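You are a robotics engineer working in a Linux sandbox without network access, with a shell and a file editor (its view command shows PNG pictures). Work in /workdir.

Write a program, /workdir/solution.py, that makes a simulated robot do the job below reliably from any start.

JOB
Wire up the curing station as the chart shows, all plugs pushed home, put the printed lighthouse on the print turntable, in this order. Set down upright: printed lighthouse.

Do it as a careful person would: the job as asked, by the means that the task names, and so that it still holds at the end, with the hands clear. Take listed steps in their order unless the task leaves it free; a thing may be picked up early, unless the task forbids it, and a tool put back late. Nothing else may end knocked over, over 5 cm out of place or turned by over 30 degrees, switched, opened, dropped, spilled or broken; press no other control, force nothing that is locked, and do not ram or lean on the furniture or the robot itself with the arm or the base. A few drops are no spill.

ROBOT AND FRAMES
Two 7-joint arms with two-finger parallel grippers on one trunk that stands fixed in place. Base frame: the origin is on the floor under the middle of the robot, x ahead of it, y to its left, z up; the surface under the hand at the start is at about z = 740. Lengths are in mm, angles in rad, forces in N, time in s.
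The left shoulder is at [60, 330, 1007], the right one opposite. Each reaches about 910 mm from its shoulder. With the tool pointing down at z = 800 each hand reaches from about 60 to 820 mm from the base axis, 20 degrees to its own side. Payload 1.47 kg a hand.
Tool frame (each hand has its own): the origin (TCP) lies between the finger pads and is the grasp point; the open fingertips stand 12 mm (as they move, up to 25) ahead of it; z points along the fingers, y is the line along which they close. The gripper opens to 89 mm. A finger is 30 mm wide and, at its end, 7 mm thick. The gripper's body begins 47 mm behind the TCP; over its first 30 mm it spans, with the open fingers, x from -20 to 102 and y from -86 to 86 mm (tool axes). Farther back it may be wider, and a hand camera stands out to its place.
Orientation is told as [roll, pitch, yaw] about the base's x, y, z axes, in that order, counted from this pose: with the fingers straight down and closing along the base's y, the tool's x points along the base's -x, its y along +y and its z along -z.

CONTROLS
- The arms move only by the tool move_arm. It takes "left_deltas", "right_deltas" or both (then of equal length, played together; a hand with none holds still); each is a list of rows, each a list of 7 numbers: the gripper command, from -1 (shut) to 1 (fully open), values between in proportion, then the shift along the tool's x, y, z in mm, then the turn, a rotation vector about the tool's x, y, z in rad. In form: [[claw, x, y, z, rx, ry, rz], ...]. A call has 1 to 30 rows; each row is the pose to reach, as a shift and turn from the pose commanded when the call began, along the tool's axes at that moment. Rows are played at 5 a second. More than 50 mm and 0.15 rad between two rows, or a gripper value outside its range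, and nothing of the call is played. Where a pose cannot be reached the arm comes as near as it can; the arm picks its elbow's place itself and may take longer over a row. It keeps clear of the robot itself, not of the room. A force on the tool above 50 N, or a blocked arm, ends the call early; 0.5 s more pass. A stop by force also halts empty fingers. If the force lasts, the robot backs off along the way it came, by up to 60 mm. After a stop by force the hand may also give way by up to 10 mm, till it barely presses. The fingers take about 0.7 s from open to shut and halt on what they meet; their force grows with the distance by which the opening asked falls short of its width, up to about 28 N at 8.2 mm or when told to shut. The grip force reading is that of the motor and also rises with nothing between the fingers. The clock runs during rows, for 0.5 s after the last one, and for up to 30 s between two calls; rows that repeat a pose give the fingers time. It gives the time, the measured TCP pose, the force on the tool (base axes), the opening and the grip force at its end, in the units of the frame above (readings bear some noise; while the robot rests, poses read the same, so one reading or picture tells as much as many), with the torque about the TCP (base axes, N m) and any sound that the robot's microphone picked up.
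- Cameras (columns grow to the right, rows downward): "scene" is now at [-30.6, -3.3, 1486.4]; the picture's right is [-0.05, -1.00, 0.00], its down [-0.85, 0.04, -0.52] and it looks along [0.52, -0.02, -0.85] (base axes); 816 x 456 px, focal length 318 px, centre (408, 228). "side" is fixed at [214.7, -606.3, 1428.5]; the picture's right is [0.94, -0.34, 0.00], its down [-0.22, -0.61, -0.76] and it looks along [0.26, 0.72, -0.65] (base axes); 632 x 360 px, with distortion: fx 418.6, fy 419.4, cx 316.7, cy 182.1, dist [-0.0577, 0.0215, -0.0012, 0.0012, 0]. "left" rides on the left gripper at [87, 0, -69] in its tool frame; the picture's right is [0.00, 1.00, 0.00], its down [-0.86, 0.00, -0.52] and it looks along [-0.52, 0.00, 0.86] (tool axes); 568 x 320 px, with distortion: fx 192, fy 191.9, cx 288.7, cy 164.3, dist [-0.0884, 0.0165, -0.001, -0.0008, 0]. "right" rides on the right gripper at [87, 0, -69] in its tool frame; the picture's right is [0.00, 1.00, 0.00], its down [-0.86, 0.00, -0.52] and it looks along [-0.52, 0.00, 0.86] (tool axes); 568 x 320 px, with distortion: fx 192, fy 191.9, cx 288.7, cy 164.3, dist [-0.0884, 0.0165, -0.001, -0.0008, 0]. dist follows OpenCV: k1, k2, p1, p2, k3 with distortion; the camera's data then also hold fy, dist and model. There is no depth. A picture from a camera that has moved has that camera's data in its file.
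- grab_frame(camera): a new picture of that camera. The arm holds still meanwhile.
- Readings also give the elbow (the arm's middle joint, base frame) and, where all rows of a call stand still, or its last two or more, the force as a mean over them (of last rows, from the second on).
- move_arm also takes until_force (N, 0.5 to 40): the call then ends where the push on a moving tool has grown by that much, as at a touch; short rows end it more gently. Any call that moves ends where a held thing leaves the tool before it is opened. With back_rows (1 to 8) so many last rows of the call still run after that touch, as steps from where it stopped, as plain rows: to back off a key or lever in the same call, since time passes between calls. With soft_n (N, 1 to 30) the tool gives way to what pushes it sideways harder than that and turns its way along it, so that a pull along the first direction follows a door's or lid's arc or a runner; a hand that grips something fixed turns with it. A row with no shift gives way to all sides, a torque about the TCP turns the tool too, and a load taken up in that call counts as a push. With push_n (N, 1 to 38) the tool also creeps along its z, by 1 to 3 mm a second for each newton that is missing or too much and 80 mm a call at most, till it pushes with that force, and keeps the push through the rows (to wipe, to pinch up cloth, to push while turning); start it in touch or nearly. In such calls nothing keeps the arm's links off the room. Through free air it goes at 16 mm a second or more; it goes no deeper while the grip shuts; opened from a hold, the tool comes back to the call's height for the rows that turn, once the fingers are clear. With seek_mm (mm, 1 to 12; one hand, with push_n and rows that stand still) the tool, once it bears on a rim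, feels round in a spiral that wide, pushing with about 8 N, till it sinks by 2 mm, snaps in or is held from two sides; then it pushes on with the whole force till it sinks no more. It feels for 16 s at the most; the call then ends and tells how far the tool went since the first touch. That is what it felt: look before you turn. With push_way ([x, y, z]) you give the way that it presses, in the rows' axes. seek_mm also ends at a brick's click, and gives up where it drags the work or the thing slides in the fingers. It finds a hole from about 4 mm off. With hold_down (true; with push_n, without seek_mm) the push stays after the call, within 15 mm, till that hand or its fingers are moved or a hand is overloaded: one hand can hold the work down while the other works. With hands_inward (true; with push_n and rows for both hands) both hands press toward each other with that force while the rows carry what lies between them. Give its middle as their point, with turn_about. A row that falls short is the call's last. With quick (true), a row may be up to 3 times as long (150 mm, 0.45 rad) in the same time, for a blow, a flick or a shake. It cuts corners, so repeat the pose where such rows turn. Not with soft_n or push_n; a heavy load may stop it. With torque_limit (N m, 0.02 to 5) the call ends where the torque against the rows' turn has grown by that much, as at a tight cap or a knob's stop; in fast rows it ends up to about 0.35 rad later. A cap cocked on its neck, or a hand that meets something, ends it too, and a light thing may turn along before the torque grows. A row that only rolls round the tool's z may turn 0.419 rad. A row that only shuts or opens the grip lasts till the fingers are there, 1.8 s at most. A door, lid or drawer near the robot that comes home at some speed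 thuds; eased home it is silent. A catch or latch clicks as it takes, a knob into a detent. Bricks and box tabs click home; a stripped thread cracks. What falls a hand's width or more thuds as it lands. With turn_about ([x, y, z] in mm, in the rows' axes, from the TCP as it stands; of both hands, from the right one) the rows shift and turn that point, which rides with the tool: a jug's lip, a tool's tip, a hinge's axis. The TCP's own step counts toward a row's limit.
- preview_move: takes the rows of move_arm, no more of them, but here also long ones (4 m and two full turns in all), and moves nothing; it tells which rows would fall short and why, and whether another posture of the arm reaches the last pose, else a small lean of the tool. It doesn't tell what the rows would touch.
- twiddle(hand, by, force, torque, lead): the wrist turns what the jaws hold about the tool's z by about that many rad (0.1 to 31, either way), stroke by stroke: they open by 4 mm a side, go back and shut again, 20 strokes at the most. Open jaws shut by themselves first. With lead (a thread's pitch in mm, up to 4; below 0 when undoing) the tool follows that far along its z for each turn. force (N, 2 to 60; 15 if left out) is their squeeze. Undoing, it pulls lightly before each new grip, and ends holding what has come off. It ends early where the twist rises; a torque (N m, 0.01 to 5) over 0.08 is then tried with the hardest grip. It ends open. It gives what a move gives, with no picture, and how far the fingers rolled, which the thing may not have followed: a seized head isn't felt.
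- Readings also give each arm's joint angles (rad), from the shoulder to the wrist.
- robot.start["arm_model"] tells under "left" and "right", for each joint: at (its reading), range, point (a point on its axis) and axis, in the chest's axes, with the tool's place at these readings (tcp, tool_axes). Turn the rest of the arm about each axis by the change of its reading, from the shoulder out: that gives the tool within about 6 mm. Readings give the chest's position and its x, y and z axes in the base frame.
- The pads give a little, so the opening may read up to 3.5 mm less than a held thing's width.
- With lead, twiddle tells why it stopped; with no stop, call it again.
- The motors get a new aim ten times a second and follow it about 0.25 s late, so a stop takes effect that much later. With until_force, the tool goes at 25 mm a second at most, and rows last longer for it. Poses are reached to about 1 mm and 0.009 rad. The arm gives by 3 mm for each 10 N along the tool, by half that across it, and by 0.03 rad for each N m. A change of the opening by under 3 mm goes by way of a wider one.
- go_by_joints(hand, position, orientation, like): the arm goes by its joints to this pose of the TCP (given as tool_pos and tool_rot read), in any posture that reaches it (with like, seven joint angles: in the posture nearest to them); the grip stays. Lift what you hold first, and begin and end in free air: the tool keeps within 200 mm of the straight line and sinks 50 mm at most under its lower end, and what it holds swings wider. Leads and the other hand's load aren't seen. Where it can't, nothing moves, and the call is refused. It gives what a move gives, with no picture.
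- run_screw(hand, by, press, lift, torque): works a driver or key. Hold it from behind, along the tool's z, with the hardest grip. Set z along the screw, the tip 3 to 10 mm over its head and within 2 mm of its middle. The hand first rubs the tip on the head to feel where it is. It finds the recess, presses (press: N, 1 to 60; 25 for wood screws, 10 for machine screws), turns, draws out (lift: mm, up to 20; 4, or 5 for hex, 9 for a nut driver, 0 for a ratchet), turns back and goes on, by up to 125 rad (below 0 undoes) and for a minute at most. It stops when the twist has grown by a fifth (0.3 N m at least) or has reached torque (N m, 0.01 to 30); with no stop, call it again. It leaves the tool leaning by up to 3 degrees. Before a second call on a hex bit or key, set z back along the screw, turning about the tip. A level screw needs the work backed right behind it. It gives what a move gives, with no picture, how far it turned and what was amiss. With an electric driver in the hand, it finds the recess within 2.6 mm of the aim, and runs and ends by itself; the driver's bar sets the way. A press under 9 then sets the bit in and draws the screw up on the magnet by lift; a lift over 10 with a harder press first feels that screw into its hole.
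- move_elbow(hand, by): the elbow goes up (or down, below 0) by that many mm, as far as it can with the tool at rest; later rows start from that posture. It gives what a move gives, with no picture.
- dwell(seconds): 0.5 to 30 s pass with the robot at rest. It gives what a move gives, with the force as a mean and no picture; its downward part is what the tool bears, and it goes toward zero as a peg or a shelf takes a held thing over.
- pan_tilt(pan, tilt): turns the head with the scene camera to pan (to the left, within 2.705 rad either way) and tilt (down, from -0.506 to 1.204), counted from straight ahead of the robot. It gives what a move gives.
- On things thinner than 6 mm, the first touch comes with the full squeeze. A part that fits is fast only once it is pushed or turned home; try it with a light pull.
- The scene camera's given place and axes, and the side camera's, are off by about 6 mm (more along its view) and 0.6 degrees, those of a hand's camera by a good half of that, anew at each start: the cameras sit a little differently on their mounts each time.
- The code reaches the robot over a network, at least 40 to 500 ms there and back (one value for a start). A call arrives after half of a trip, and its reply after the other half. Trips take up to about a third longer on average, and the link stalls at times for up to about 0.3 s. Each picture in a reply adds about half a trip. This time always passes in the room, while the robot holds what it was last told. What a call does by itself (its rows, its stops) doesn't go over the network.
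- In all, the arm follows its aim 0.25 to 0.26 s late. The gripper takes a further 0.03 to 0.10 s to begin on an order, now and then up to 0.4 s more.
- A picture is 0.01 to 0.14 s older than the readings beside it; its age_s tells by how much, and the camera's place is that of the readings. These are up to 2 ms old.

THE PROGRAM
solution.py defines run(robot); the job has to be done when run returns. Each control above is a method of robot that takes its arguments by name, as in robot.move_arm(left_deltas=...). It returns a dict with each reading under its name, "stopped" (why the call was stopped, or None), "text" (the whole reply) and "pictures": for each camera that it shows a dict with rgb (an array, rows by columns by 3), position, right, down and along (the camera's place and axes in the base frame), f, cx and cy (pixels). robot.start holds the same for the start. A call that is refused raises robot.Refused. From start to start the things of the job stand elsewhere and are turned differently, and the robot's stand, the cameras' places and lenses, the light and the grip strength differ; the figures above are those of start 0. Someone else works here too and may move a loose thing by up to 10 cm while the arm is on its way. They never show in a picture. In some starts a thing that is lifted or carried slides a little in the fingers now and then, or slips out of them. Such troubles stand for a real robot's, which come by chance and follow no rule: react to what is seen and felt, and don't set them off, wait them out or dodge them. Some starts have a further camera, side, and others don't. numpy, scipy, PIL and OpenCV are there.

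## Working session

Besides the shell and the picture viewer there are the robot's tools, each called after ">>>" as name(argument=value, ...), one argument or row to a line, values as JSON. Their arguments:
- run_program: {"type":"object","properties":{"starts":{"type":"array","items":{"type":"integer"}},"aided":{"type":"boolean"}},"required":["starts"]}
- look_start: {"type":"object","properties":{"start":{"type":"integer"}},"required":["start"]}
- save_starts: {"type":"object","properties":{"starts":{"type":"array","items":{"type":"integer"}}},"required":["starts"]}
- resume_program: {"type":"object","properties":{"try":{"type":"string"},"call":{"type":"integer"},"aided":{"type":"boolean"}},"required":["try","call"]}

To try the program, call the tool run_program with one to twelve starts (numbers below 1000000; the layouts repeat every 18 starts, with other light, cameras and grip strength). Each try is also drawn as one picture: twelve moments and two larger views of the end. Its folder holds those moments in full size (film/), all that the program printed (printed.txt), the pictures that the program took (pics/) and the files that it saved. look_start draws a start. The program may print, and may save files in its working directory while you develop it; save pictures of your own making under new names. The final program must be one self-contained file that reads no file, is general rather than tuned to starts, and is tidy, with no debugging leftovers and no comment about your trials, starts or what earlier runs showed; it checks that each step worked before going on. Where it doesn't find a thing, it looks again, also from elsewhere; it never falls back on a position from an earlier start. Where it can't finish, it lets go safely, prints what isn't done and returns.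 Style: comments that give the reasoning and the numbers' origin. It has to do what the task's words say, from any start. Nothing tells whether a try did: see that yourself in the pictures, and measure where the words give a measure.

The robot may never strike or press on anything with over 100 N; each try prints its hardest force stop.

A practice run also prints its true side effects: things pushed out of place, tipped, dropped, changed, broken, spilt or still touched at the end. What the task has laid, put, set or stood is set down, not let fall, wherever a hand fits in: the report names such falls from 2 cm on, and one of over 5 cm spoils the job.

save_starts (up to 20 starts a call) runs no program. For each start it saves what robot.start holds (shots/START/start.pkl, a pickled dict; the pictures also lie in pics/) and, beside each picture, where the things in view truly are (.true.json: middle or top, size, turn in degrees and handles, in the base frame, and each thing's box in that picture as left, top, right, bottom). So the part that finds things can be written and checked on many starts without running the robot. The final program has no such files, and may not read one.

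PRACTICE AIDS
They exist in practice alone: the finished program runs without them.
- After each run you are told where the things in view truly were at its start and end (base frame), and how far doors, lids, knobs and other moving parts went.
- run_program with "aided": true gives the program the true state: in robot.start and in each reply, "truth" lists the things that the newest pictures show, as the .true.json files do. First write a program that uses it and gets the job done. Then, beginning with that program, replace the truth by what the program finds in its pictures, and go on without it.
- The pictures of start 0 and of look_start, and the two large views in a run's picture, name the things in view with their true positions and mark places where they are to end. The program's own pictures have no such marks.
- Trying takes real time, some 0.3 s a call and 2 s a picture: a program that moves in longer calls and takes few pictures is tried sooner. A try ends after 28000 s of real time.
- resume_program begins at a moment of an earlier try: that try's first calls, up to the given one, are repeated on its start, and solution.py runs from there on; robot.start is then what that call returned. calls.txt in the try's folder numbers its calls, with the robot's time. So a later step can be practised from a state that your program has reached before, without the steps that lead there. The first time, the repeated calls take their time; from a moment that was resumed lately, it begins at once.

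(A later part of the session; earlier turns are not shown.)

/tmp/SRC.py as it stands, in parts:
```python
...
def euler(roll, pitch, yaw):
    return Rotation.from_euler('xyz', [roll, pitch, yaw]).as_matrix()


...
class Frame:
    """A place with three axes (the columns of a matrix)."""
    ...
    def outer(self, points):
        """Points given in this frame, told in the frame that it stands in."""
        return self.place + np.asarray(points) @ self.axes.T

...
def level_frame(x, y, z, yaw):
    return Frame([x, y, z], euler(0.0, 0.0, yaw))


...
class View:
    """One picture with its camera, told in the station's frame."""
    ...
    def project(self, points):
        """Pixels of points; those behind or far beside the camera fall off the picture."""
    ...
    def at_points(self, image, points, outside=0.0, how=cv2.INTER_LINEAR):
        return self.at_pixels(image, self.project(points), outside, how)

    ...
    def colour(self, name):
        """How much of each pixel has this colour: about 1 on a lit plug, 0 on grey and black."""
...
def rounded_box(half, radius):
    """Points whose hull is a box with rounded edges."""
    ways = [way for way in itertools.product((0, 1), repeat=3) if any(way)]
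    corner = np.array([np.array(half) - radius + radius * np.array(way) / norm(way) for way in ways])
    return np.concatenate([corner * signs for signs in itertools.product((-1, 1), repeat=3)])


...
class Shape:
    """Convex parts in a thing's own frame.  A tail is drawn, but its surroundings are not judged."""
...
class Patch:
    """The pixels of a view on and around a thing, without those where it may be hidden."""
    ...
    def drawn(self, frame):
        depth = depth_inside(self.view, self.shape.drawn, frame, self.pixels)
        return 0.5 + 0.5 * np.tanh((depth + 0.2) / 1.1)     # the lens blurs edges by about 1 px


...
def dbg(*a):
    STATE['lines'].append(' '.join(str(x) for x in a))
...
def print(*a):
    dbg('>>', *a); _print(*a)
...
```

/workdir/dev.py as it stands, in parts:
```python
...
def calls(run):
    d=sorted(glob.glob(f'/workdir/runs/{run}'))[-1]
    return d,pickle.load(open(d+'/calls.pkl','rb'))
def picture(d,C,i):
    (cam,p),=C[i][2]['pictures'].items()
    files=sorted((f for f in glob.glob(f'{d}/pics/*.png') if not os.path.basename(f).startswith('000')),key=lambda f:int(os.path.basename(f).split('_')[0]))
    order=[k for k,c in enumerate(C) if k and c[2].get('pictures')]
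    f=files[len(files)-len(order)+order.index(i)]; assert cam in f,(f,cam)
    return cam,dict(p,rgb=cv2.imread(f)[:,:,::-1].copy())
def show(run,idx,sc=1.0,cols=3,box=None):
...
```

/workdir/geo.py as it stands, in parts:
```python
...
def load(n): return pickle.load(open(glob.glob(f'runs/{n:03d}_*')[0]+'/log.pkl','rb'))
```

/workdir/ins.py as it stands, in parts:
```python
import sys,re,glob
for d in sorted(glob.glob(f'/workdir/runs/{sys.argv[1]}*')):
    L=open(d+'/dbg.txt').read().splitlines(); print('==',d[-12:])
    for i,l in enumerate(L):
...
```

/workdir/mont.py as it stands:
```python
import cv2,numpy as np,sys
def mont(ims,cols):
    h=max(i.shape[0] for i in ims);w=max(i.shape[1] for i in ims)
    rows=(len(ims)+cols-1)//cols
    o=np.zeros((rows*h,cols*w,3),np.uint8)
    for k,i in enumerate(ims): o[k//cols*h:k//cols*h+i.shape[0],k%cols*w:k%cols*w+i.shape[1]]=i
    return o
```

```bash
cd /workdir && cat > t.py <<'E'
from dev import *
d,C=calls('006_start7')
for i in (37,57,232,416,253,234,335,397):
    r=C[i][2]; print(i,r['right_tool_pos'],r['right_wrist_force'],r['right_wrist_torque'])
print(C[39][2]['text']); print(C[194][2]['text']); print(C[194][1])
E
python3 t.py; python3 - <<'E'
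import json,glob
for f in glob.glob('/workdir/shots/7/pics/*scene*.true.json'):
    for t in json.load(open(f))['things']:
        if any(k in t['name'] for k in ('lamp','fan','turn','warm','timer','light')): print(t)
E
```

```text
37 [497.0, -326.3, 793.9] [-9.9, -0.2, 0.2] [-0.04, -0.84, -0.07]
57 [496.5, -325.6, 794.9] [-5.1, 0.8, 0.4] [-0.07, -0.52, -0.06]
232 [497.7, -325.3, 799.0] [-13.1, -0.2, 0.3] [0.06, -1.07, -0.22]
416 [497.0, -325.7, 795.6] [-13.2, 0.1, 2.4] [-0.01, -1.15, -0.17]
253 [496.3, -325.6, 795.5] [-5.2, 0.0, 0.4] [-0.09, -0.59, -0.07]
234 [499.2, -321.3, 796.4] [-8.0, 4.0, 1.5] [-0.27, -0.78, 0.01]
335 [498.6, -322.1, 792.5] [-7.3, -3.2, 0.5] [0.19, -0.74, -0.24]
397 [496.9, -328.7, 798.7] [-7.2, 0.3, 3.6] [-0.1, -0.76, -0.12]
clock: 80.3
left_tool_pos: [329.1, 400.5, 1050.5]
left_tool_rot: [0.004, -0.002, 0.002]
left_wrist_force: [-0.4, -0.4, 0.0]
left_mean force: [-0.01, -0.02, -0.05]
left_wrist_torque: [-0.02, -0.02, -0.01]
left_finger_gap: 0.2
left_grip_force: 16.8
left_joint angles: [-1.969, 1.246, 2.419, 2.32, -0.724, 1.88, -2.503]
left_elbow: [-12.3, 591.1, 1138.6]
right_tool_pos: [507.4, -326.0, 792.6]
right_tool_rot: [0.08, -0.216, -0.02]
right_wrist_force: [-1.1, 0.2, -0.1]
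right_mean force: [-8.97, 0.75, -0.5]
right_wrist_torque: [0.02, 0.03, 0.0]
right_finger_gap: 14.0
right_grip_force: 23.9
right_joint angles: [-1.283, 0.482, 1.171, 2.454, -0.894, 0.421, -2.52]
right_elbow: [151.4, -464.9, 1255.7]
right joints allow a turn about the tool's z of: [6.283, -0.698]
the right tool went since the first touch: [9.0, 0.1, -0.8]
chest position: [-0.0, 0.1, 1007.0]
chest axes: [[1.0, 0.0, 0.0], [0.0, 1.0, 0.0], [0.0, 0.0, 1.0]]
head pan, tilt: [-0.002, 0.949]
stopped in row 1 (right hand): it sank and bears again, or is held from two sides; the commanded pose is now the measured one
clock: 407.2
left_tool_pos: [327.7, 399.0, 1048.0]
left_tool_rot: [0.0, -0.002, 0.004]
left_wrist_force: [0.2, 0.2, -0.1]
left_wrist_torque: [0.02, -0.02, -0.02]
left_finger_gap: 0.0
left_grip_force: 19.4
left_joint angles: [-2.049, 1.194, 2.424, 2.34, -0.684, 1.819, -2.555]
left_elbow: [-26.1, 578.5, 1153.3]
right_tool_pos: [505.7, -11.9, 795.1]
right_tool_rot: [-0.007, -0.077, -0.002]
right_wrist_force: [-5.2, -0.7, 1.9]
right_wrist_torque: [-0.03, 0.08, -0.06]
right_finger_gap: 14.0
right_grip_force: 24.0
right_joint angles: [0.962, 0.483, -0.344, 1.976, 0.171, 0.658, -2.613]
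right_elbow: [177.4, -194.6, 1242.9]
right joints allow a turn about the tool's z of: [6.283, -1.222]
chest position: [-0.2, 0.1, 1007.0]
chest axes: [[1.0, 0.0, 0.0002], [0.0, 1.0, 0.0], [-0.0002, 0.0, 1.0]]
head pan, tilt: [-0.002, 0.949]
{'until_force': 7.0, 'right_deltas': [[-1.0, -1.3282004977037276, -0.03901593926188492, -0.4422054308982094, 0.0007833996524003597, 0.0010023987097320288, -0.0026502515425327207], [-1.0, -2.6564009954074623, -0.0780318785237698, -0.8844108617964183, 0.0015694428599969993, 0.002002143742654528, -0.005301721460633998], [-1.0, -3.9852353602265267, -0.07115545559606494, -0.7751875883543161, 0.0015694428599969993, 0.002002143742654528, -0.005301721460633998], [-1.0, -5.314069725045594, -0.06427903266836006, -0.6659643149122136, 0.0015694428599969993, 0.002002143742654528, -0.005301721460633998], [-1.0, -6.6429040898646585, -0.057402609740655204, -0.5567410414701115, 0.0015694428599969993, 0.002002143742654528, -0.005301721460633998], [-1.0, -7.971738454683723, -0.05052618681295034, -0.44751776802800936, 0.0015694428599969993, 0.002002143742654528, -0.005301721460633998], [-1.0, -9.300572819502792, -0.04364976388524546, -0.3382944945859069, 0.0015694428599969993, 0.002002143742654528, -0.005301721460633998], [-1.0, -10.629407184321856, -0.0367733409575406, -0.22907122114380474, 0.0015694428599969993, 0.002002143742654528, -0.005301721460633998]]}
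{'name': 'printed lighthouse', 'centre': [415.0, 328.0, 770.0], 'size': [32.0, 32.0, 60.0], 'yaw': 93.0, 'tilt': 0, 'foot_top_z': [740.0, 800.0], 'box': [287, 203, 304, 222]}
{'name': 'print turntable', 'top': [576.0, -205.0, 816.0], 'size': [64.0, 64.0], 'yaw': -90.0}
```

```bash
cd /workdir && cat > t.py <<'E'
from dev import *
a=cv2.imread('runs/006_start7/film/01_35s.png'); b=cv2.imread('runs/006_start7/film/02_80s.png'); print(a.shape)
ims=[cv2.resize(x[90:230,400:600],None,fx=3,fy=3,interpolation=cv2.INTER_CUBIC) for x in (a,b)]
for s in (0,1,2,3,4,5):
    f=glob.glob(f'shots/{s}/pics/*side.png')
    if f:
        st=pickle.load(open(f'shots/{s}/start.pkl','rb')); v=View(st['pictures']['side'])
        T=[t for g in glob.glob(f'shots/{s}/pics/*.true.json') for t in json.load(open(g))['things'] if t['name']=='print turntable']
        if not T: continue
        c=v.project(np.array(T[0]['top'])+[0,-120,30]).astype(int)
        im=cv2.copyMakeBorder(v.rgb[:,:,::-1].copy(),100,100,100,100,0)[c[1]+100-52:c[1]+100+53,c[0]+100-75:c[0]+100+75]
        ims.append(cv2.resize(im,None,fx=4,fy=4,interpolation=cv2.INTER_CUBIC))
cv2.imwrite('v/s.png',mont(ims[:6],2))
E
python3 t.py
```

```text
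(400, 640, 3)
```

View /workdir/v/s.png

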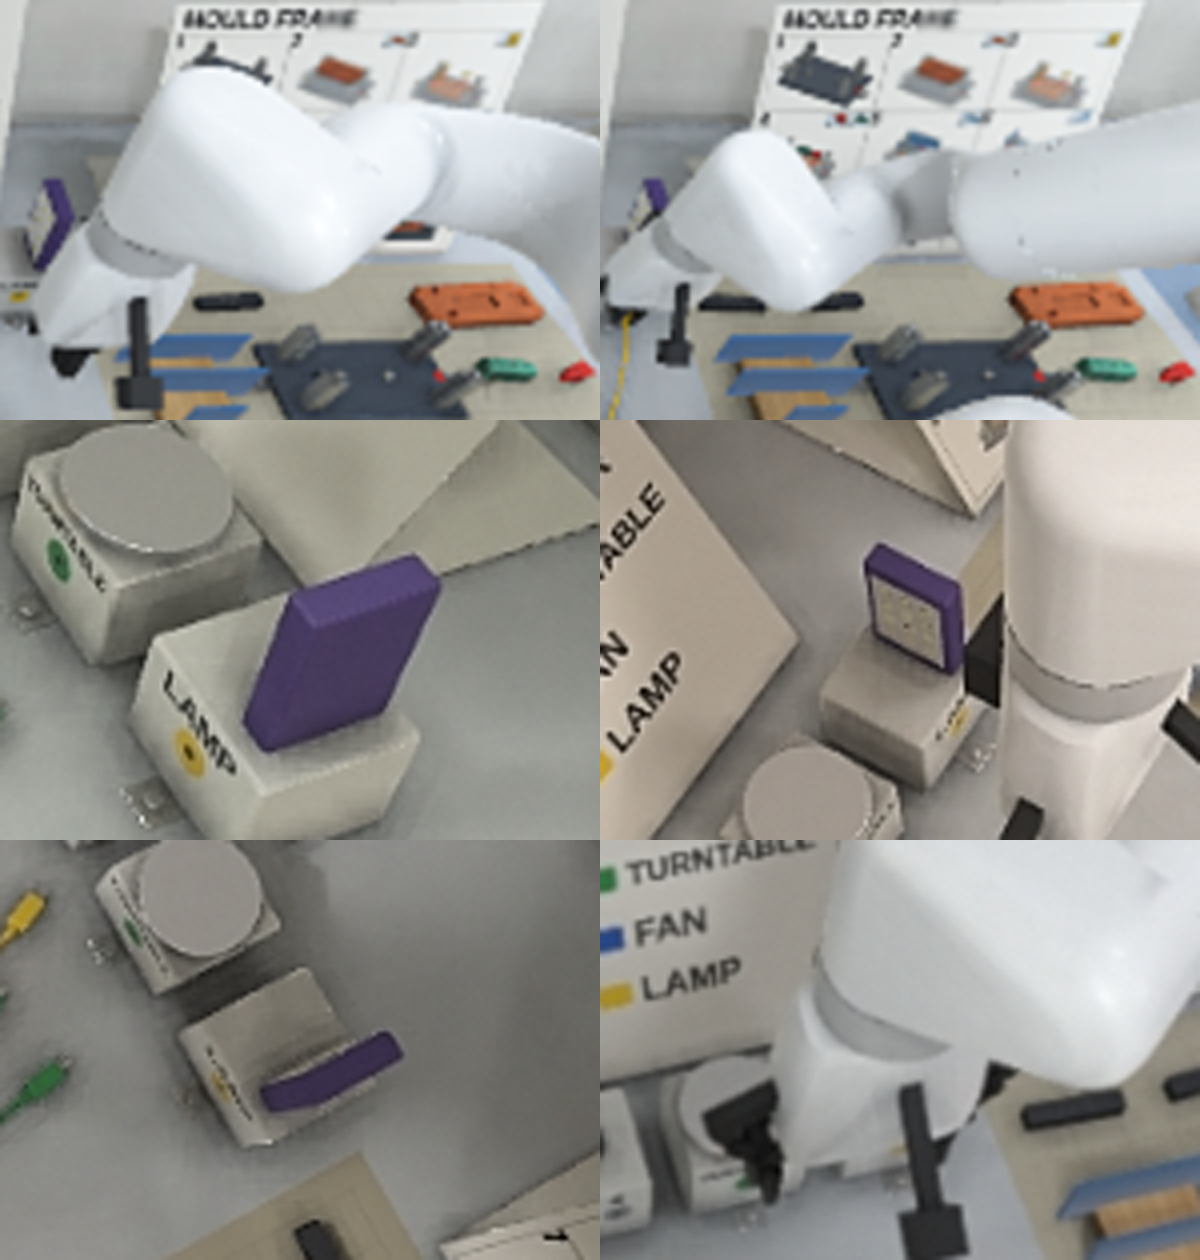

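```bash
cd /workdir && cat > t.py <<'E'
from dev import *
d,C=calls('006_start7')
st=level_frame(533.5,-33.7,739.9,0.0); mount=np.array([3.04,3.16,-2.85,-.007,.003,.001])
views=[]
for i,c in enumerate(C):
    if i and c[2].get('pictures') and ('right' in c[2]['pictures'] or 'scene' in c[2]['pictures']) and i<420:
        cam,p=picture(d,C,i); v=View(p,st,mount if cam=='right' else np.zeros(6))
        px=v.project(np.array([30,-310,120.]))
        if 10<px[0]<558 and 10<px[1]<310:
            a=v.at_points(v.colour('purple'),np.array([[[30,-310,110.]]]))[0,0]
            if a>0.3: views.append(v); print(i,cam,v.camera.place,px)
sh=pickle.load(open('shots/7/start.pkl','rb'))
for cam in ('side','scene'):
    if cam in sh['pictures']: views.append(View(sh['pictures'][cam],st))
ims=[]
for v in views[:9]:
    c=v.project(np.array([30,-310,110.])).astype(int)
    im=cv2.copyMakeBorder(v.rgb[:,:,::-1].copy(),200,200,200,200,0)[c[1]+200-60:c[1]+200+60,c[0]+200-70:c[0]+200+70]
    ims.append(cv2.resize(im,None,fx=3,fy=3))
cv2.imwrite('v/s.png',mont(ims,3))
# side views of all starts: slab fit
rows=[]
for s in range(18):
    sh=pickle.load(open(f'shots/{s}/start.pkl','rb'))
    T=[t for g in glob.glob(f'shots/{s}/pics/*.true.json') for t in json.load(open(g))['things'] if t['name']=='print turntable']
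    if not T: continue
    S=level_frame(T[0]['top'][0]-42.5,T[0]['top'][1]+170,740,0)
    for cam in ('side','scene'):
        if cam in sh['pictures']:
            v=View(sh['pictures'][cam],S); rows.append((s,cam,v))
def slab(x):
    f=Frame(x[:3],euler(x[6],0,x[7])); return f,Shape([rounded_box(x[3:6],1.0)])
x0=np.array([35,-310,110,30,7,40,0,-0.3])
use=[]
for s,cam,v in rows:
    f,shp=slab(x0); 
    p=Patch(v,'purple',shp,f,20.0)
    if p.seen.sum()>0.55*p.area: use.append((s,cam,v))
print([(s,c) for s,c,_ in use])
for it in range(3):
    f,shp=slab(x0); P=[Patch(v,'purple',shp,f,14.0) for _,_,v in use]
    def m(x):
        f,shp=slab(x); out=[]
        for p in P:
            p.shape=shp; out.append(p.drawn(f)-p.seen)
        return np.concatenate(out)
    x0=least_squares(m,x0,x_scale=[1,1,1,1,1,1,.02,.02],diff_step=None,max_nfev=15,loss='soft_l1',f_scale=.3).x; print(x0)
f,shp=slab(x0); print(f.outer(np.array(list(itertools.product((-1,1),repeat=3)))*x0[3:6]))
E
python3 t.py
```

```text
3 scene [-559.4   33.6  751.7] [534.94 186.49]
14 right [-253.09 -189.03  161.26] [ 99.65 224.07]
26 right [-260.68 -117.96  251.28] [157.29 285.15]
46 right [-260.39 -117.88  245.29] [154.22 289.26]
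67 right [-260.15 -117.76  247.66] [157.24 288.22]
87 right [-260.29 -118.46  248.98] [156.17 286.56]
107 right [-258.37 -116.44  246.06] [153.36 288.19]
125 right [-260.16 -117.56  247.47] [156.96 287.87]
144 right [-256.86 -117.06  249.27] [156.3  285.49]
164 right [-257.77 -117.47  248.68] [155.41 286.35]
182 right [-260.36 -118.44  248.76] [157.75 287.26]
202 right [-258.27 -117.55  247.47] [156.26 287.04]
220 right [-258.97 -118.15  249.67] [157.64 285.81]
242 right [-259.18 -119.05  250.37] [158.25 284.87]
262 right [-260.59 -116.56  248.58] [155.58 286.27]
282 right [-259.27 -116.06  249.47] [155.59 286.09]
302 right [-260.   -119.28  246.7 ] [155.46 287.81]
322 right [-259.97 -116.76  248.07] [156.01 287.22]
343 right [-262.96 -114.45  248.37] [157.05 287.67]
364 right [-261.69 -118.97  247.79] [157.27 287.51]
384 right [-259.87 -116.77  250.58] [156.64 285.89]
405 right [-259.26 -116.74  248.06] [156.71 286.77]
[(0, 'side'), (0, 'scene'), (1, 'side'), (2, 'side'), (2, 'scene'), (3, 'scene'), (4, 'side'), (4, 'scene'), (5, 'side'), (5, 'scene'), (6, 'side'), (6, 'scene'), (7, 'side'), (7, 'scene'), (8, 'side'), (8, 'scene'), (9, 'side'), (9, 'scene'), (10, 'side'), (10, 'scene'), (11, 'side'), (11, 'scene'), (12, 'side'), (12, 'scene'), (13, 'side'), (13, 'scene'), (14, 'side'), (14, 'scene'), (15, 'side'), (15, 'scene'), (16, 'side'), (16, 'scene'), (17, 'side')]
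[  41.33 -315.66  117.35   30.73    6.     43.82   -0.16   -0.23]
[  41.39 -315.67  117.42   30.84    5.94   43.81   -0.16   -0.23]
[  41.4  -315.67  117.43   30.84    5.94   43.81   -0.16   -0.23]
[[   8.46 -321.18   75.1 ]
 [  11.59 -307.67  161.63]
 [  11.11 -309.75   73.22]
 [  14.23 -296.25  159.75]
 [  68.56 -335.09   75.1 ]
 [  71.68 -321.59  161.63]
 [  71.2  -323.66   73.22]
 [  74.33 -310.16  159.75]]
```

```bash
cd /workdir && cat > brief.py <<'E'
import sys,re,glob
# python3 brief.py RUN [from [to]]  -- steps with call numbers
d=sorted(glob.glob(f'/workdir/runs/{sys.argv[1]}'))[-1]
lo,hi=(list(map(int,sys.argv[2:]))+[0,99999][len(sys.argv)-2:])
n=0; prev=''
for l in open(d+'/dbg.txt').read().splitlines():
    m=re.match(r'\s+#(\d+)',l)
    if m:
        n=int(m.group(1))
        if lo<=n<=hi and ('thud' in l or 'above 50' in l or 'exceed' in l): print(l.strip()[:200])
        continue
    if not lo<=n<=hi: continue
    if l.startswith('      TRUE'):
        if prev.startswith('SURVEY'):
            print('   T',re.sub(r'\.\d','',l[11:]).replace(' r0)',')').replace(' r-0)',')'))
    elif l.startswith(('STEP','>>','SURVEY','   home','   grasp','   SEEK','   seat','   tower')) or 'Error' in l: print(n,re.sub(r'\.0\b','',l)[:170])
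    prev=l
E
python3 brief.py 006_start7 440
```

```text
446 SURVEY filled [-69, 23, 69, 290]
   T r(-14 288 36 y-0 r-1) r(-14 67 36 y-0) g(-14 21 36 y-0 r-1) g(-79 -164 7 y-43) b(-93 258 7 y7) b(-46 255 7 y8) y(-14 -70 36 y-0 r-1) y(-98 -290 7 y-44)
446 STEP left blue (-46.6 257.1 7.7 y7 r3) to -23 cost 5.34
449    grasp 0.97 20 (-7 -0 23.6 y0 r5) covered True
458    SEEK
459 >> Trying anew: stopped in row 1 (left hand): it sank and bears again, or is held from two sides; the commanded pose is now the measured one.
466 SURVEY filled [-69, 23, 69, 290]
   T r(-15 287 36 y2) r(-14 67 36 y-0) g(-14 21 36 y-0 r-1) g(-79 -164 7 y-42) b(-106 274 7 y69) b(-120 -21 12 y-73 r11) y(-14 -70 36 y-0 r-1) y(-98 -290 7 y-44)
466 STEP left blue (-106.2 274.7 7.3 y70 r2) to 170 cost 0.7
469    grasp 0 24 (-7 0 20.2 y-0 r5) covered False
478    home False depth 7.4
478 >> The blue plug did not go in.
486 SURVEY filled [-69, 23, 69, 290]
   T r(-15 287 36 y2) r(-14 67 36 y-0) g(-14 21 36 y-0 r-1) g(-79 -164 7 y-42) b(-198 194 8 y35) b(-116 -15 11 y-69 r17) y(-14 -70 36 y-0 r-1) y(-98 -290 7 y-44)
486 STEP left blue (-197.6 196.9 7 y35 r1) to 170 cost 0.64
489    grasp 0 24 (-7 -0 20.2 y-0 r5) covered False
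498    home False depth 7.3
498 >> The blue plug did not go in.
506 SURVEY filled [-69, 23, 69, 290]
   T r(-15 288 36 y2) r(-14 67 36 y-0) g(-14 21 36 y-0 r-1) g(-79 -164 7 y-42) b(-152 183 8 y10) b(-116 -12 12 y-68 r18) y(-14 -70 36 y-0 r-1) y(-98 -290 7 y-44)
506 STEP left blue (-152.3 184.9 7.3 y10 r1) to 170 cost 0.63
509    grasp 0 24 (-7 -0 20.2 y0 r5) covered False
520    home True depth -1.1
525 SURVEY filled [-69, 23, 69, 170, 290]
   T r(-15 288 36 y2) r(-14 67 36 y-0) g(-14 21 36 y-0 r-1) g(-79 -164 7 y-42) b(-14 168 36 y-0 r-1) b(-117 -12 11 y-67 r14) y(-14 -70 36 y-0 r-1) y(-98 -290 7 y-44)
525 STEP right blue (-116.7 -10.9 10.9 y-70 r-4) to -23 cost 0.87
528    grasp 0.05 24 (-7.8 0.2 19.5 y0 r5) covered False
537    SEEK
538 >> Trying anew: stopped in row 1 (right hand): it sank and bears again, or is held from two sides; the commanded pose is now the measured one.
545 SURVEY filled [-69, 23, 69, 170, 290]
   T r(-15 287 36 y3) r(-14 67 36 y-0) g(-14 21 36 y-0 r-1) g(-79 -164 7 y-42) b(-14 168 36 y-0 r-1) b(-103 -26 11 y-56 r8) y(-14 -70 36 y-0 r-1) y(-98 -290 7 y-44)
545 STEP right blue (-103.9 -26 11.4 y-56 r-4) to -23 cost 1.62
548    grasp 0 24 (-8.9 0.1 18.6 y0 r5) covered False
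557    SEEK
558 >> Trying anew: stopped in row 1 (right hand): it sank and bears again, or is held from two sides; the commanded pose is now the measured one.
565 SURVEY filled [-69, 23, 69, 170]
   T r(-15 204 7 y140 r2) r(-16 66 38 y5 r5) g(-14 21 36 y-0 r-1) g(-79 -164 7 y-42) b(-15 167 36 y4) b(-166 -118 149 y-0 r16) y(-14 -70 36 y-0 r-1) y(-98 -290 7 y-44) r(-16 65 38 y5 r5) b(-166 -119 149 y-0 r16)
565 STEP right blue (-74.4 -40.2 -0.7 y-39 r-55) to -23 cost 0.82
#567 t1238 r to (-77.5 -37.7 86.1 y-39 r-7) -> (-75.8 -40.0 87.2 y-39 r-7) F [-0.3, -0.9, 0.0] gap 24.3   {'heard': 'thud'}
568 >> Trying anew: the blue plug is no longer where it was.
573 SURVEY filled [-69, 23, 69, 170]
   T r(-14 208 8 y136 r2) r(-16 66 36 y3 r1) g(-14 21 36 y-0 r-1) g(-79 -164 7 y-42) b(-15 167 36 y3) b(-195 -114 9 y-80) y(-14 -70 36 y-0 r-1) y(-98 -290 7 y-45)
573 STEP right blue (-195.4 -114 8.5 y-83 r2) to -23 cost 2.87
576    grasp 2.77 20 (32 -0 23.6 y-0 r5) covered True
580 >> Trying anew: the blue plug is not between the fingers.
585 SURVEY filled [-69, 23, 69, 170]
   T r(-13 209 8 y138 r3) r(-16 66 36 y3 r1) g(-14 21 36 y-0 r-1) g(-80 -161 7 y-47) b(-15 167 36 y3) b(-194 -91 10 y-104 r1) y(-14 -70 36 y-0 r-1) y(-102 -278 7 y-53)
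585 STEP right blue (-193.8 -90 9.1 y-104 r-2) to -23 cost 3.02
588    grasp 1.4 24 (-53.9 -0 25.1 y-0 r5) covered True
592 >> Trying anew: the blue plug is not between the fingers.
597 SURVEY filled [-69, 23, 69, 170]
   T r(-13 209 8 y138 r3) r(-16 66 36 y3 r1) g(-14 21 36 y-0 r-1) g(-74 -167 7 y-36) b(-15 167 36 y3) b(-182 -124 9 y-81 r2) y(-14 -70 36 y-0 r-1) y(-102 -278 7 y-53)
597 STEP right blue (-181.8 -123.3 7.8 y-82 r-1) to -23 cost 3.51
600    grasp 2.65 24 (47 -2.5 23.6 y0 r5) covered True
611    home True depth 0
616 SURVEY filled [-69, -23, 23, 69, 170]
   T r(-13 209 8 y137 r3) r(-16 66 36 y3 r1) g(-14 21 36 y-0 r-1) g(-74 -166 7 y-40) b(-15 167 36 y3) b(-14 -24 36 y-0 r2) y(-14 -70 36 y-0 r-1) y(-102 -278 7 y-53)
616 STEP right yellow (-102.5 -276.9 7.5 y-53 r2) to -290 cost 3
619    grasp 0 24 (-7 -0 20.2 y0 r5) covered False
628    SEEK
629 >> Trying anew: stopped in row 1 (right hand): the force on the tool passed its limit at 50 N (the readings are from after the stop); the commanded pose is now the measur
636 SURVEY filled [-69, -23, 23, 69, 170]
   T r(-13 209 8 y137 r3) r(-16 66 36 y3 r1) g(-14 21 36 y-0 r-1) g(-75 -165 7 y-41 r1) b(-15 167 36 y3) b(-14 -24 36 y-0 r2) y(-14 -70 36 y-0 r-1) y(-79 -297 7 y-33)
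636 STEP right yellow (-79.4 -296.4 7.2 y-34 r0) to -290 cost 6
639    grasp 0 24 (-7 0 20.2 y0 r5) covered False
648    SEEK
649 >> Trying anew: stopped in row 1 (right hand): the force on the tool passed its limit at 50 N (the readings are from after the stop); the commanded pose is now the measur
656 SURVEY filled [-69, -23, 23, 69, 170]
   T r(-13 209 8 y137 r3) r(-16 66 36 y3 r1) g(-14 21 36 y-0 r-1) g(-76 -164 7 y-41 r2) b(-15 167 36 y3) b(-14 -24 36 y-0 r2) y(-14 -70 36 y-0 r-1) y(-78 -295 7 y-29)
656 STEP right green (-76.4 -163.4 7.9 y-42 r-0) to -170 cost 6
659    grasp 0 24 (-7 0 20.2 y0 r5) covered False
668    SEEK
669 >> Trying anew: stopped in row 1 (right hand): it sank and bears again, or is held from two sides; the commanded pose is now the measured one.
673 >> Giving up: the wiring does not come right.
```

```bash
cd /workdir && awk '/#545 /,/#573 /' runs/006_start7/dbg.txt | grep -E '^     #' | cut -c6-170; python3 - <<'E'
from dev import *
show('006_start7',[548,551,555,564,565,568],1.0,2)
E
```

```text
#545 PIC right
#547 t1181 r to (-106.1 -22.7 85.6 y-56 r0) -> (-106.5 -20.9 87.2 y-56 r1) F [-0.2, 0.7, 1.1] gap 24.1   
#548 PIC right
#549 t1184 r to (-107.5 -20.3 54.5 y-54 r-1) -> (-108.3 -20.2 55.2 y-53 r-1) F [-0.9, 0.4, 0.4] gap 24.1   
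#550 t1186 r to (-107.5 -20.3 30.5 y-54 r-1) -> (-107.3 -19.8 28.7 y-53 r-1) F [0.4, -0.4, 0.4] gap 24.1 {'until_force': 4.0}  
#551 PIC right
#552 t1188 r to (-107.3 -19.8 28.7 y-53 r-1) -> (-107.3 -19.9 28.8 y-53 r-1) F [-0.2, 0.5, 0.0] gap 14.2   
#553 t1191 r to (-107.3 -19.9 85.0 y-53 r-1) -> (-107.7 -21.3 85.4 y-53 r-1) F [0.3, 0.5, -0.9] gap 14.2   
#554 t1194 r to (-60.1 -23.0 52.6 y0 r5) -> (-59.5 -22.0 52.8 y-0 r5) F [1.9, 0.2, 0.4] gap 14.2   
#555 PIC right
#556 t1196 r to (-36.0 -25.2 52.6 y0 r5) -> (-36.0 -25.3 51.2 y0 r4) F [-0.1, 0.4, 0.3] gap 14.2   
#557 t1198 r to (-26.0 -25.2 52.6 y0 r5) -> (-33.3 -24.6 53.7 y-0 r5) F [-1.3, -0.1, 0.3] gap 14.2 {'until_force': 7.0} stopped in row 7 (right hand): the force on t
#558 t1217 r to (-33.3 -24.6 53.7 y-0 r5) -> (-22.1 -24.4 53.2 y-1 r0) F [-0.7, -0.2, -1.0] gap 14.2 {'push_n': 18.0, 'seek_mm': 5.0} stopped in row 1 (right hand): 
#559 t1219 r to (-90.0 -24.4 53.2 y-1 r0) -> (-90.4 -24.4 54.1 y-1 r0) F [0.5, 0.4, -0.1] gap 14.2   {'heard': 'pop'}
#560 t1221 r to (-90.0 -24.4 26.2 y-1 r0) -> (-88.9 -23.5 25.8 y-1 r0) F [0.4, 0.7, 0.9] gap 14.2 {'until_force': 3.0} stopped in row 6 (right hand): the force on th
#561 t1222 r to (-88.9 -23.5 25.8 y-1 r0) -> (-89.1 -24.3 26.1 y-1 r0) F [-0.5, 0.7, 1.2] gap 23.9   
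#562 t1224 r to (-89.1 -24.3 66.1 y-1 r0) -> (-88.9 -24.7 66.9 y-1 r0) F [-0.1, -0.4, -0.1] gap 23.9   
#563 t1226 l to (-175.0 120.0 175.0 y0 r0) -> (-175.9 120.8 174.3 y0 r-0) F [0.3, 0.2, 0.3] gap 0.0   {'heard': 'pop'}
#564 PIC left
#565 PIC right
#567 t1238 r to (-77.5 -37.7 86.1 y-39 r-7) -> (-75.8 -40.0 87.2 y-39 r-7) F [-0.3, -0.9, 0.0] gap 24.3   {'heard': 'thud'}
#568 PIC right
#569 t1239 r to (-75.8 -40.0 87.2 y-39 r-7) -> (-75.8 -40.2 87.6 y-38 r-7) F [0.3, -0.9, 0.3] gap 24.3   
#570 t1241 r to (-75.8 -40.2 127.6 y-38 r-7) -> (-76.7 -39.2 128.7 y-39 r-7) F [-0.2, 0.1, 0.9] gap 24.3   
#571 t1244 l to (-175.0 120.0 175.0 y0 r0) -> (-175.1 119.4 175.8 y-0 r0) F [0.9, 0.7, 0.2] gap 0.0   
#572 PIC left
#573 PIC right
```

View /workdir/v/s.png

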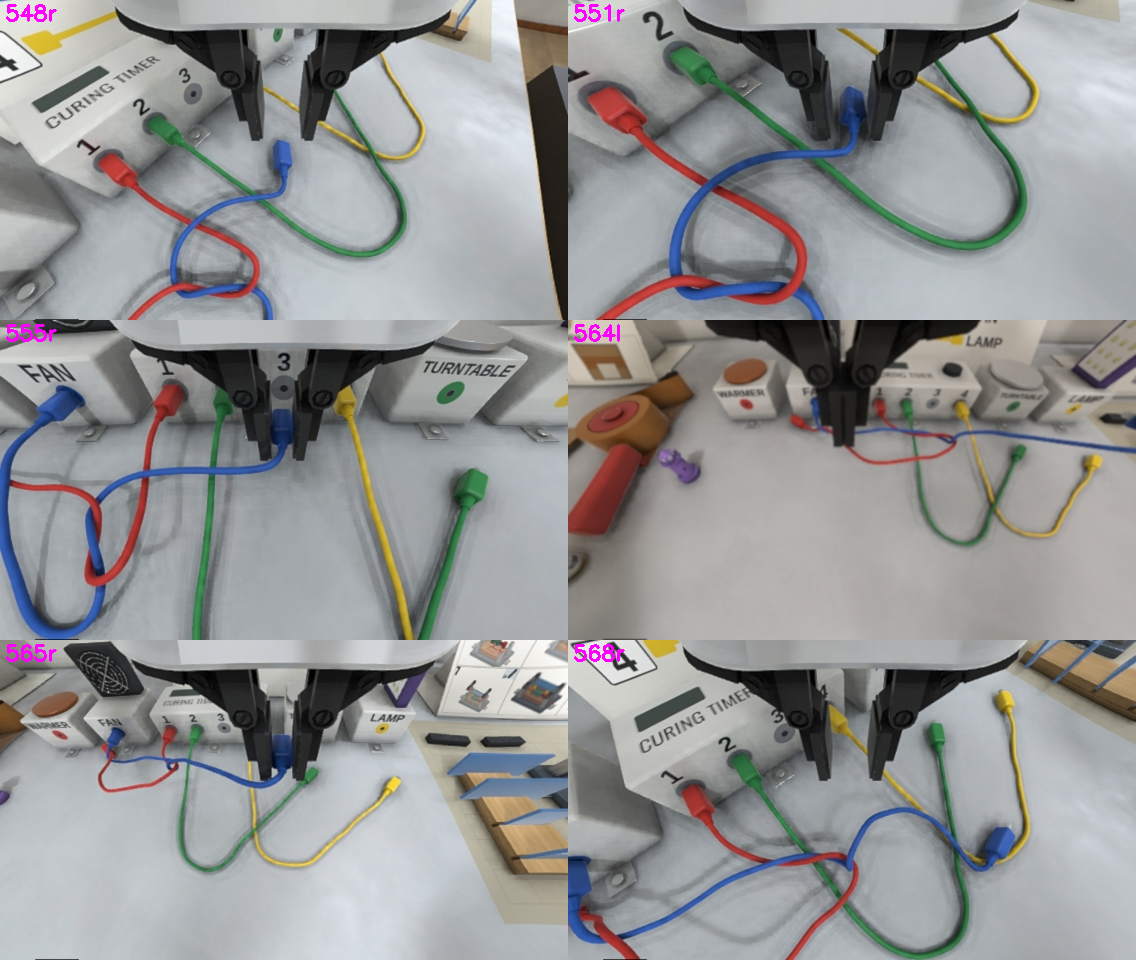

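```bash
cd /workdir && python3 brief.py 006_start0 | grep -v -e '   SEEK' | cut -c1-175 | head -120
```

```text
23    tower [((-257.3 297.3 -0 y0 r90), 0.92)]
26    tower (-256.5 296.7 -0 y0 r90) 0.88
28    tower (-256.9 296.9 -0 y0 r90) 0.91
36    tower set (-228.8 387.3 0 y0 r90) 0.9
39 SURVEY filled []
   T r(-193 13 6 y1) r(-192 -52 6 y1) g(-93 -161 6 y16) g(-74 -224 6 y16) b(-120 254 6 y18) b(-100 191 6 y18) y(-55 -43 6 y1) y(-52 -109 6 y1)
39 STEP right yellow (-52.3 -110 7.3 y3 r2) to -290 cost 0.95
42    grasp 0 24 (-7 0 20.2 y-0 r5) covered False
52    home False depth 17.3
52 >> The yellow plug did not go in.
60 SURVEY filled []
   T r(-193 13 6 y1) r(-171 -133 6 y-26) g(-93 -161 6 y16) g(-74 -224 6 y16) b(-120 254 6 y18) b(-100 191 6 y18) y(-57 -48 6 y38) y(-105 -291 6 y-30 r1)
60 STEP right yellow (-104.9 -292.4 7 y-31 r-0) to -290 cost 0.87
63    grasp 0 24 (-7 0 20.2 y0 r5) covered False
73    home False depth 17.9
73 >> The yellow plug did not go in.
81 SURVEY filled []
   T r(-193 13 6 y2) r(-170 -134 6 y-22) g(-93 -161 6 y16) g(-74 -224 6 y16) b(-120 254 6 y18) b(-100 191 6 y18) y(-80 -69 6 y12) y(-168 -121 143 y1 r-20)
81 STEP right yellow (-115.3 -118.3 43.7 y-5 r-7) to -290 cost 0.78
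#83 t178 r to (-122.3 -117.7 118.5 y-5 r-3) -> (-120.0 -116.4 122.8 y-6 r-3) F [0.0, 0.6, 0.2] gap 24.0   {'heard': 'thud'}
84 >> Trying anew: the yellow plug is no longer where it was.
89 SURVEY filled []
   T r(-193 13 6 y2) r(-170 -134 6 y-22) g(-92 -165 6 y16) g(-74 -224 6 y16) b(-120 254 6 y18) b(-100 191 6 y18) y(-86 -69 6 y0) y(-117 -153 6 y-4)
89 STEP right yellow (-84.6 -70.4 6.5 y-0 r2) to -69 cost 0.59
92    grasp 0 24 (-7 -0 20.2 y-0 r5) covered False
102    home True depth 0.9
107 SURVEY filled [-69]
   T r(-193 13 6 y2) r(-170 -134 6 y-22) g(-92 -165 6 y15) g(-74 -224 6 y16) b(-120 254 6 y18) b(-100 191 6 y18) y(-15 -67 35 y0 r-1) y(-117 -152 6 y-6)
107 STEP left blue (-97.8 191.1 6.4 y17 r2) to -23 cost 1.43
110    grasp 0 24 (-7 0 20.2 y-0 r5) covered False
120    home True depth -0.5
125 SURVEY filled [-69, -23]
   T r(-193 13 6 y2) r(-170 -134 6 y-22) g(-92 -165 6 y15) g(-74 -224 6 y16) b(-117 250 6 y62) b(-15 -21 35 y0) y(-15 -67 35 y0 r-1) y(-117 -152 6 y-6)
125 STEP left blue (-114.3 250.5 5.9 y63 r2) to 170 cost 0.06
128    grasp 0 24 (-7 -0 20.2 y-0 r5) covered False
139    home True depth 0.6
144 SURVEY filled [-69, -23, 170]
   T r(-193 13 6 y2) r(-170 -134 6 y-22) g(-92 -165 6 y15) g(-74 -224 6 y16) b(-16 171 35 y0) b(-15 -21 35 y0) y(-15 -67 35 y0 r-1) y(-117 -152 6 y-6)
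144 STEP right green (-90.6 -166.2 6.9 y14 r0) to 23 cost 2.18
147    grasp 1 24 (17 -0 23.6 y-0 r5) covered False
158    home True depth 0.4
163 SURVEY filled [-69, -23, 23, 170]
   T r(-193 13 6 y2) r(-165 -124 6 y-23) g(-15 24 35 y0) g(-70 -220 6 y-34) b(-16 171 35 y0) b(-15 -21 35 y0) y(-15 -67 35 y0 r-1) y(-127 -161 6 y-30)
163 STEP right green (-69.6 -222.3 6.2 y-34 r2) to -170 cost 0.49
166    grasp 0 24 (-7 0 20.2 y0 r5) covered False
176 >> Trying anew: stopped in row 1 (right hand): it sank and bears again, or is held from two sides; the commanded pose is now the measured one.
#178 t348 r to (-90.0 -168.7 27.0 y0 r3) -> (-89.2 -168.8 32.3 y0 r3) F [-0.9, -0.2, 1.4] gap 13.9 {'until_force': 3.0} stopped in row 7 (right hand): the force on the tool ch
183 SURVEY filled [-69, -23, 23, 170]
   T r(-193 13 6 y2) r(-161 -117 6 y-17) g(-15 24 35 y0) g(-83 -175 9 y-21 r12) b(-16 171 35 y0) b(-15 -21 35 y0) y(-15 -67 35 y0 r-1) y(-126 -160 7 y-32 r2)
183 STEP right green (-83.4 -176.4 10.2 y-21 r-10) to -170 cost 1.58
186    grasp 0 24 (-10.4 -0 18.9 y-0 r5) covered False
196 >> Trying anew: stopped in row 1 (right hand): it sank and bears again, or is held from two sides; the commanded pose is now the measured one.
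203 SURVEY filled [-69, -23, 23, 170]
   T r(-193 13 6 y2) r(-161 -115 6 y-15) g(-15 24 35 y0) g(-80 -176 9 y-21 r11) b(-16 171 35 y0) b(-15 -21 35 y0) y(-15 -67 35 y0 r-1) y(-126 -161 7 y-34 r3)
203 STEP right green (-79.1 -176.8 9.5 y-21 r-9) to -170 cost 3.08
206    grasp 0 24 (-10.3 -0 18.9 y-0 r5) covered False
216    home True depth 0.3
221 SURVEY filled [-170, -69, -23, 23, 170]
   T r(-193 13 6 y2) r(-161 -115 6 y-14) g(-15 24 35 y0) g(-14 -168 35 y0) b(-16 171 35 y0) b(-15 -21 35 y0) y(-15 -67 35 y0 r-1) y(-126 -161 7 y-34 r3)
221 STEP right yellow (-125.5 -162.8 7.2 y-34 r-1) to -290 cost 1.22
224    grasp 0.1 20 (-7 -0 20.2 y0 r5) covered False
234    home False depth 18.5
234 >> The yellow plug did not go in.
242 SURVEY filled [-170, -69, -23, 23, 170]
   T r(-193 13 6 y2) r(-155 -126 6 y-17) g(-15 24 35 y0) g(-14 -168 35 y0 r-1) b(-16 171 35 y0) b(-15 -21 35 y0) y(-15 -67 35 y0 r-1) y(-104 -292 6 y-42)
242 STEP right yellow (-103.8 -293.3 6.8 y-42 r1) to -290 cost 1.52
245    grasp 0 24 (-7 -0 20.2 y-0 r5) covered False
255    home False depth 16.1
255 >> The yellow plug did not go in.
263 SURVEY filled [-170, -69, -23, 23, 170]
   T r(-193 13 6 y3) r(-159 -122 6 y-18) g(-15 24 35 y0) g(-14 -168 35 y0 r-1) b(-16 171 35 y0) b(-15 -21 35 y0) y(-15 -67 35 y0 r-1) y(-96 -234 6 y-23)
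263 STEP right yellow (-95.6 -235.5 7.4 y-24 r1) to -290 cost 0.02
266    grasp 0 24 (-7 -0 20.2 y0 r5) covered False
276 >> Trying anew: stopped in row 1 (right hand): it sank and bears again, or is held from two sides; the commanded pose is now the measured one.
283 SURVEY filled [-170, -69, -23, 23, 170]
   T r(-193 13 6 y3) r(-160 -122 6 y-15) g(-15 24 35 y0) g(-14 -168 35 y0 r-1) b(-16 171 35 y0) b(-15 -21 35 y0) y(-15 -67 35 y0 r-1) y(-82 -286 6 y-30)
283 STEP right yellow (-81.7 -287.2 7.1 y-30 r1) to -290 cost 3.02
286    grasp 0 24 (-7 -0 20.2 y0 r5) covered False
296 >> Trying anew: stopped in row 1 (right hand): it sank and bears again, or is held from two sides; the commanded pose is now the measured one.
303 SURVEY filled [-170, -69, -23, 23, 170]
   T r(-193 13 6 y4) r(-161 -121 6 y-15) g(-15 24 35 y0) g(-14 -168 35 y0 r-1) b(-16 171 35 y0) b(-15 -21 35 y0) y(-15 -67 35 y0 r-1) y(-74 -286 6 y-36)
303 STEP right yellow (-73.7 -286.7 7.3 y-35 r1) to -290 cost 1.52
306    grasp 0 24 (-7 0 20.2 y-0 r5) covered False
316    home False depth 14.8
316 >> The yellow plug did not go in.
324 SURVEY filled [-170, -69, -23, 23, 170]
   T r(-193 13 6 y4) r(-160 -123 6 y-15) g(-15 24 35 y0) g(-14 -168 35 y0) b(-16 171 35 y0) b(-15 -21 35 y0) y(-15 -67 35 y1 r-1) y(-162 -303 6 y-63)
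324 STEP right yellow (-162.4 -303.9 7.9 y-63 r5) to -290 cost 0.02
327    grasp 0 24 (-4.9 0.1 22 y0 r5) covered False
337    home False depth 16.4
337 >> The yellow plug did not go in.
345 SURVEY filled [-170, -69, -23, 23, 170]
   T r(-193 13 6 y4) r(-157 -127 6 y-16) g(-15 24 35 y1) g(-14 -168 35 y0) b(-16 171 35 y0) b(-15 -21 35 y0) y(-15 -67 35 y1 r-1) y(-101 -290 6 y-34)
345 STEP left red (-191.1 12.7 6.5 y4 r1) to 290 cost 3.15
348    grasp 0.95 24 (-28 0 23.6 y-0 r5) covered True
359    home True depth 0.2
364 SURVEY filled [-170, -69, -23, 23, 170, 290]
   T r(-16 291 35 y0 r-1) r(-168 -67 6 y-89) g(-15 24 35 y1) g(-14 -168 35 y0) b(-16 171 35 y0) b(-15 -21 35 y0) y(-15 -67 35 y1 r-1) y(-103 -278 6 y-58)
364 STEP right red (-166.5 -69 7.4 y-89 r2) to 69 cost 4.31
367    grasp 2.96 20 (-66.6 0.1 23.5 y0 r5) covered True
373 >> Trying anew: the red plug is not between the fingers.
378 SURVEY filled [-170, -69, -23, 23, 170, 290]
   T r(-17 290 35 y4) r(-146 -78 6 y-98) g(-18 22 35 y4) g(-14 -168 35 y0) b(-16 171 35 y0) b(-15 -21 35 y0) y(-15 -67 35 y0) y(-104 -276 6 y-42)
378 STEP right yellow (-103.7 -278.4 6.5 y-43 r1) to -290 cost 4.52
381    grasp 0 24 (-7 -0 20.2 y0 r5) covered False
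391    home False depth 14.3
391 >> The yellow plug did not go in.
399 SURVEY filled [-170, -69, -23, 23, 170, 290]
   T r(-17 290 35 y4) r(-145 -76 6 y-97) g(-18 22 35 y4) g(-14 -168 35 y0) b(-16 171 35 y0) b(-15 -21 35 y0) y(-15 -67 35 y1) y(-148 -298 6 y-54)
399 STEP right yellow (-148.6 -299.2 7.4 y-54 r2) to -290 cost 1.52
402    grasp 0 24 (-7 -0 20.2 y-0 r5) covered False
412    home False depth 18.7
412 >> The yellow plug did not go in.
420 SURVEY filled [-170, -69, -23, 23, 170, 290]
   T r(-17 290 35 y4) r(-145 -76 6 y-97) g(-18 23 35 y4) g(-14 -168 35 y0 r-1) b(-16 171 35 y0) b(-15 -21 35 y0) y(-15 -67 35 y1 r-1) y(-88 -287 6 y-38)
420 STEP right red (-143.6 -77.1 7.2 y-97 r1) to 69 cost 4.76
423    grasp 3.57 20 (32 -0 23.6 y0 r5) covered True
433    home False depth 8.3
433 >> The red plug did not go in.
441 SURVEY filled [-170, -69, -23, 23, 170, 290]
```

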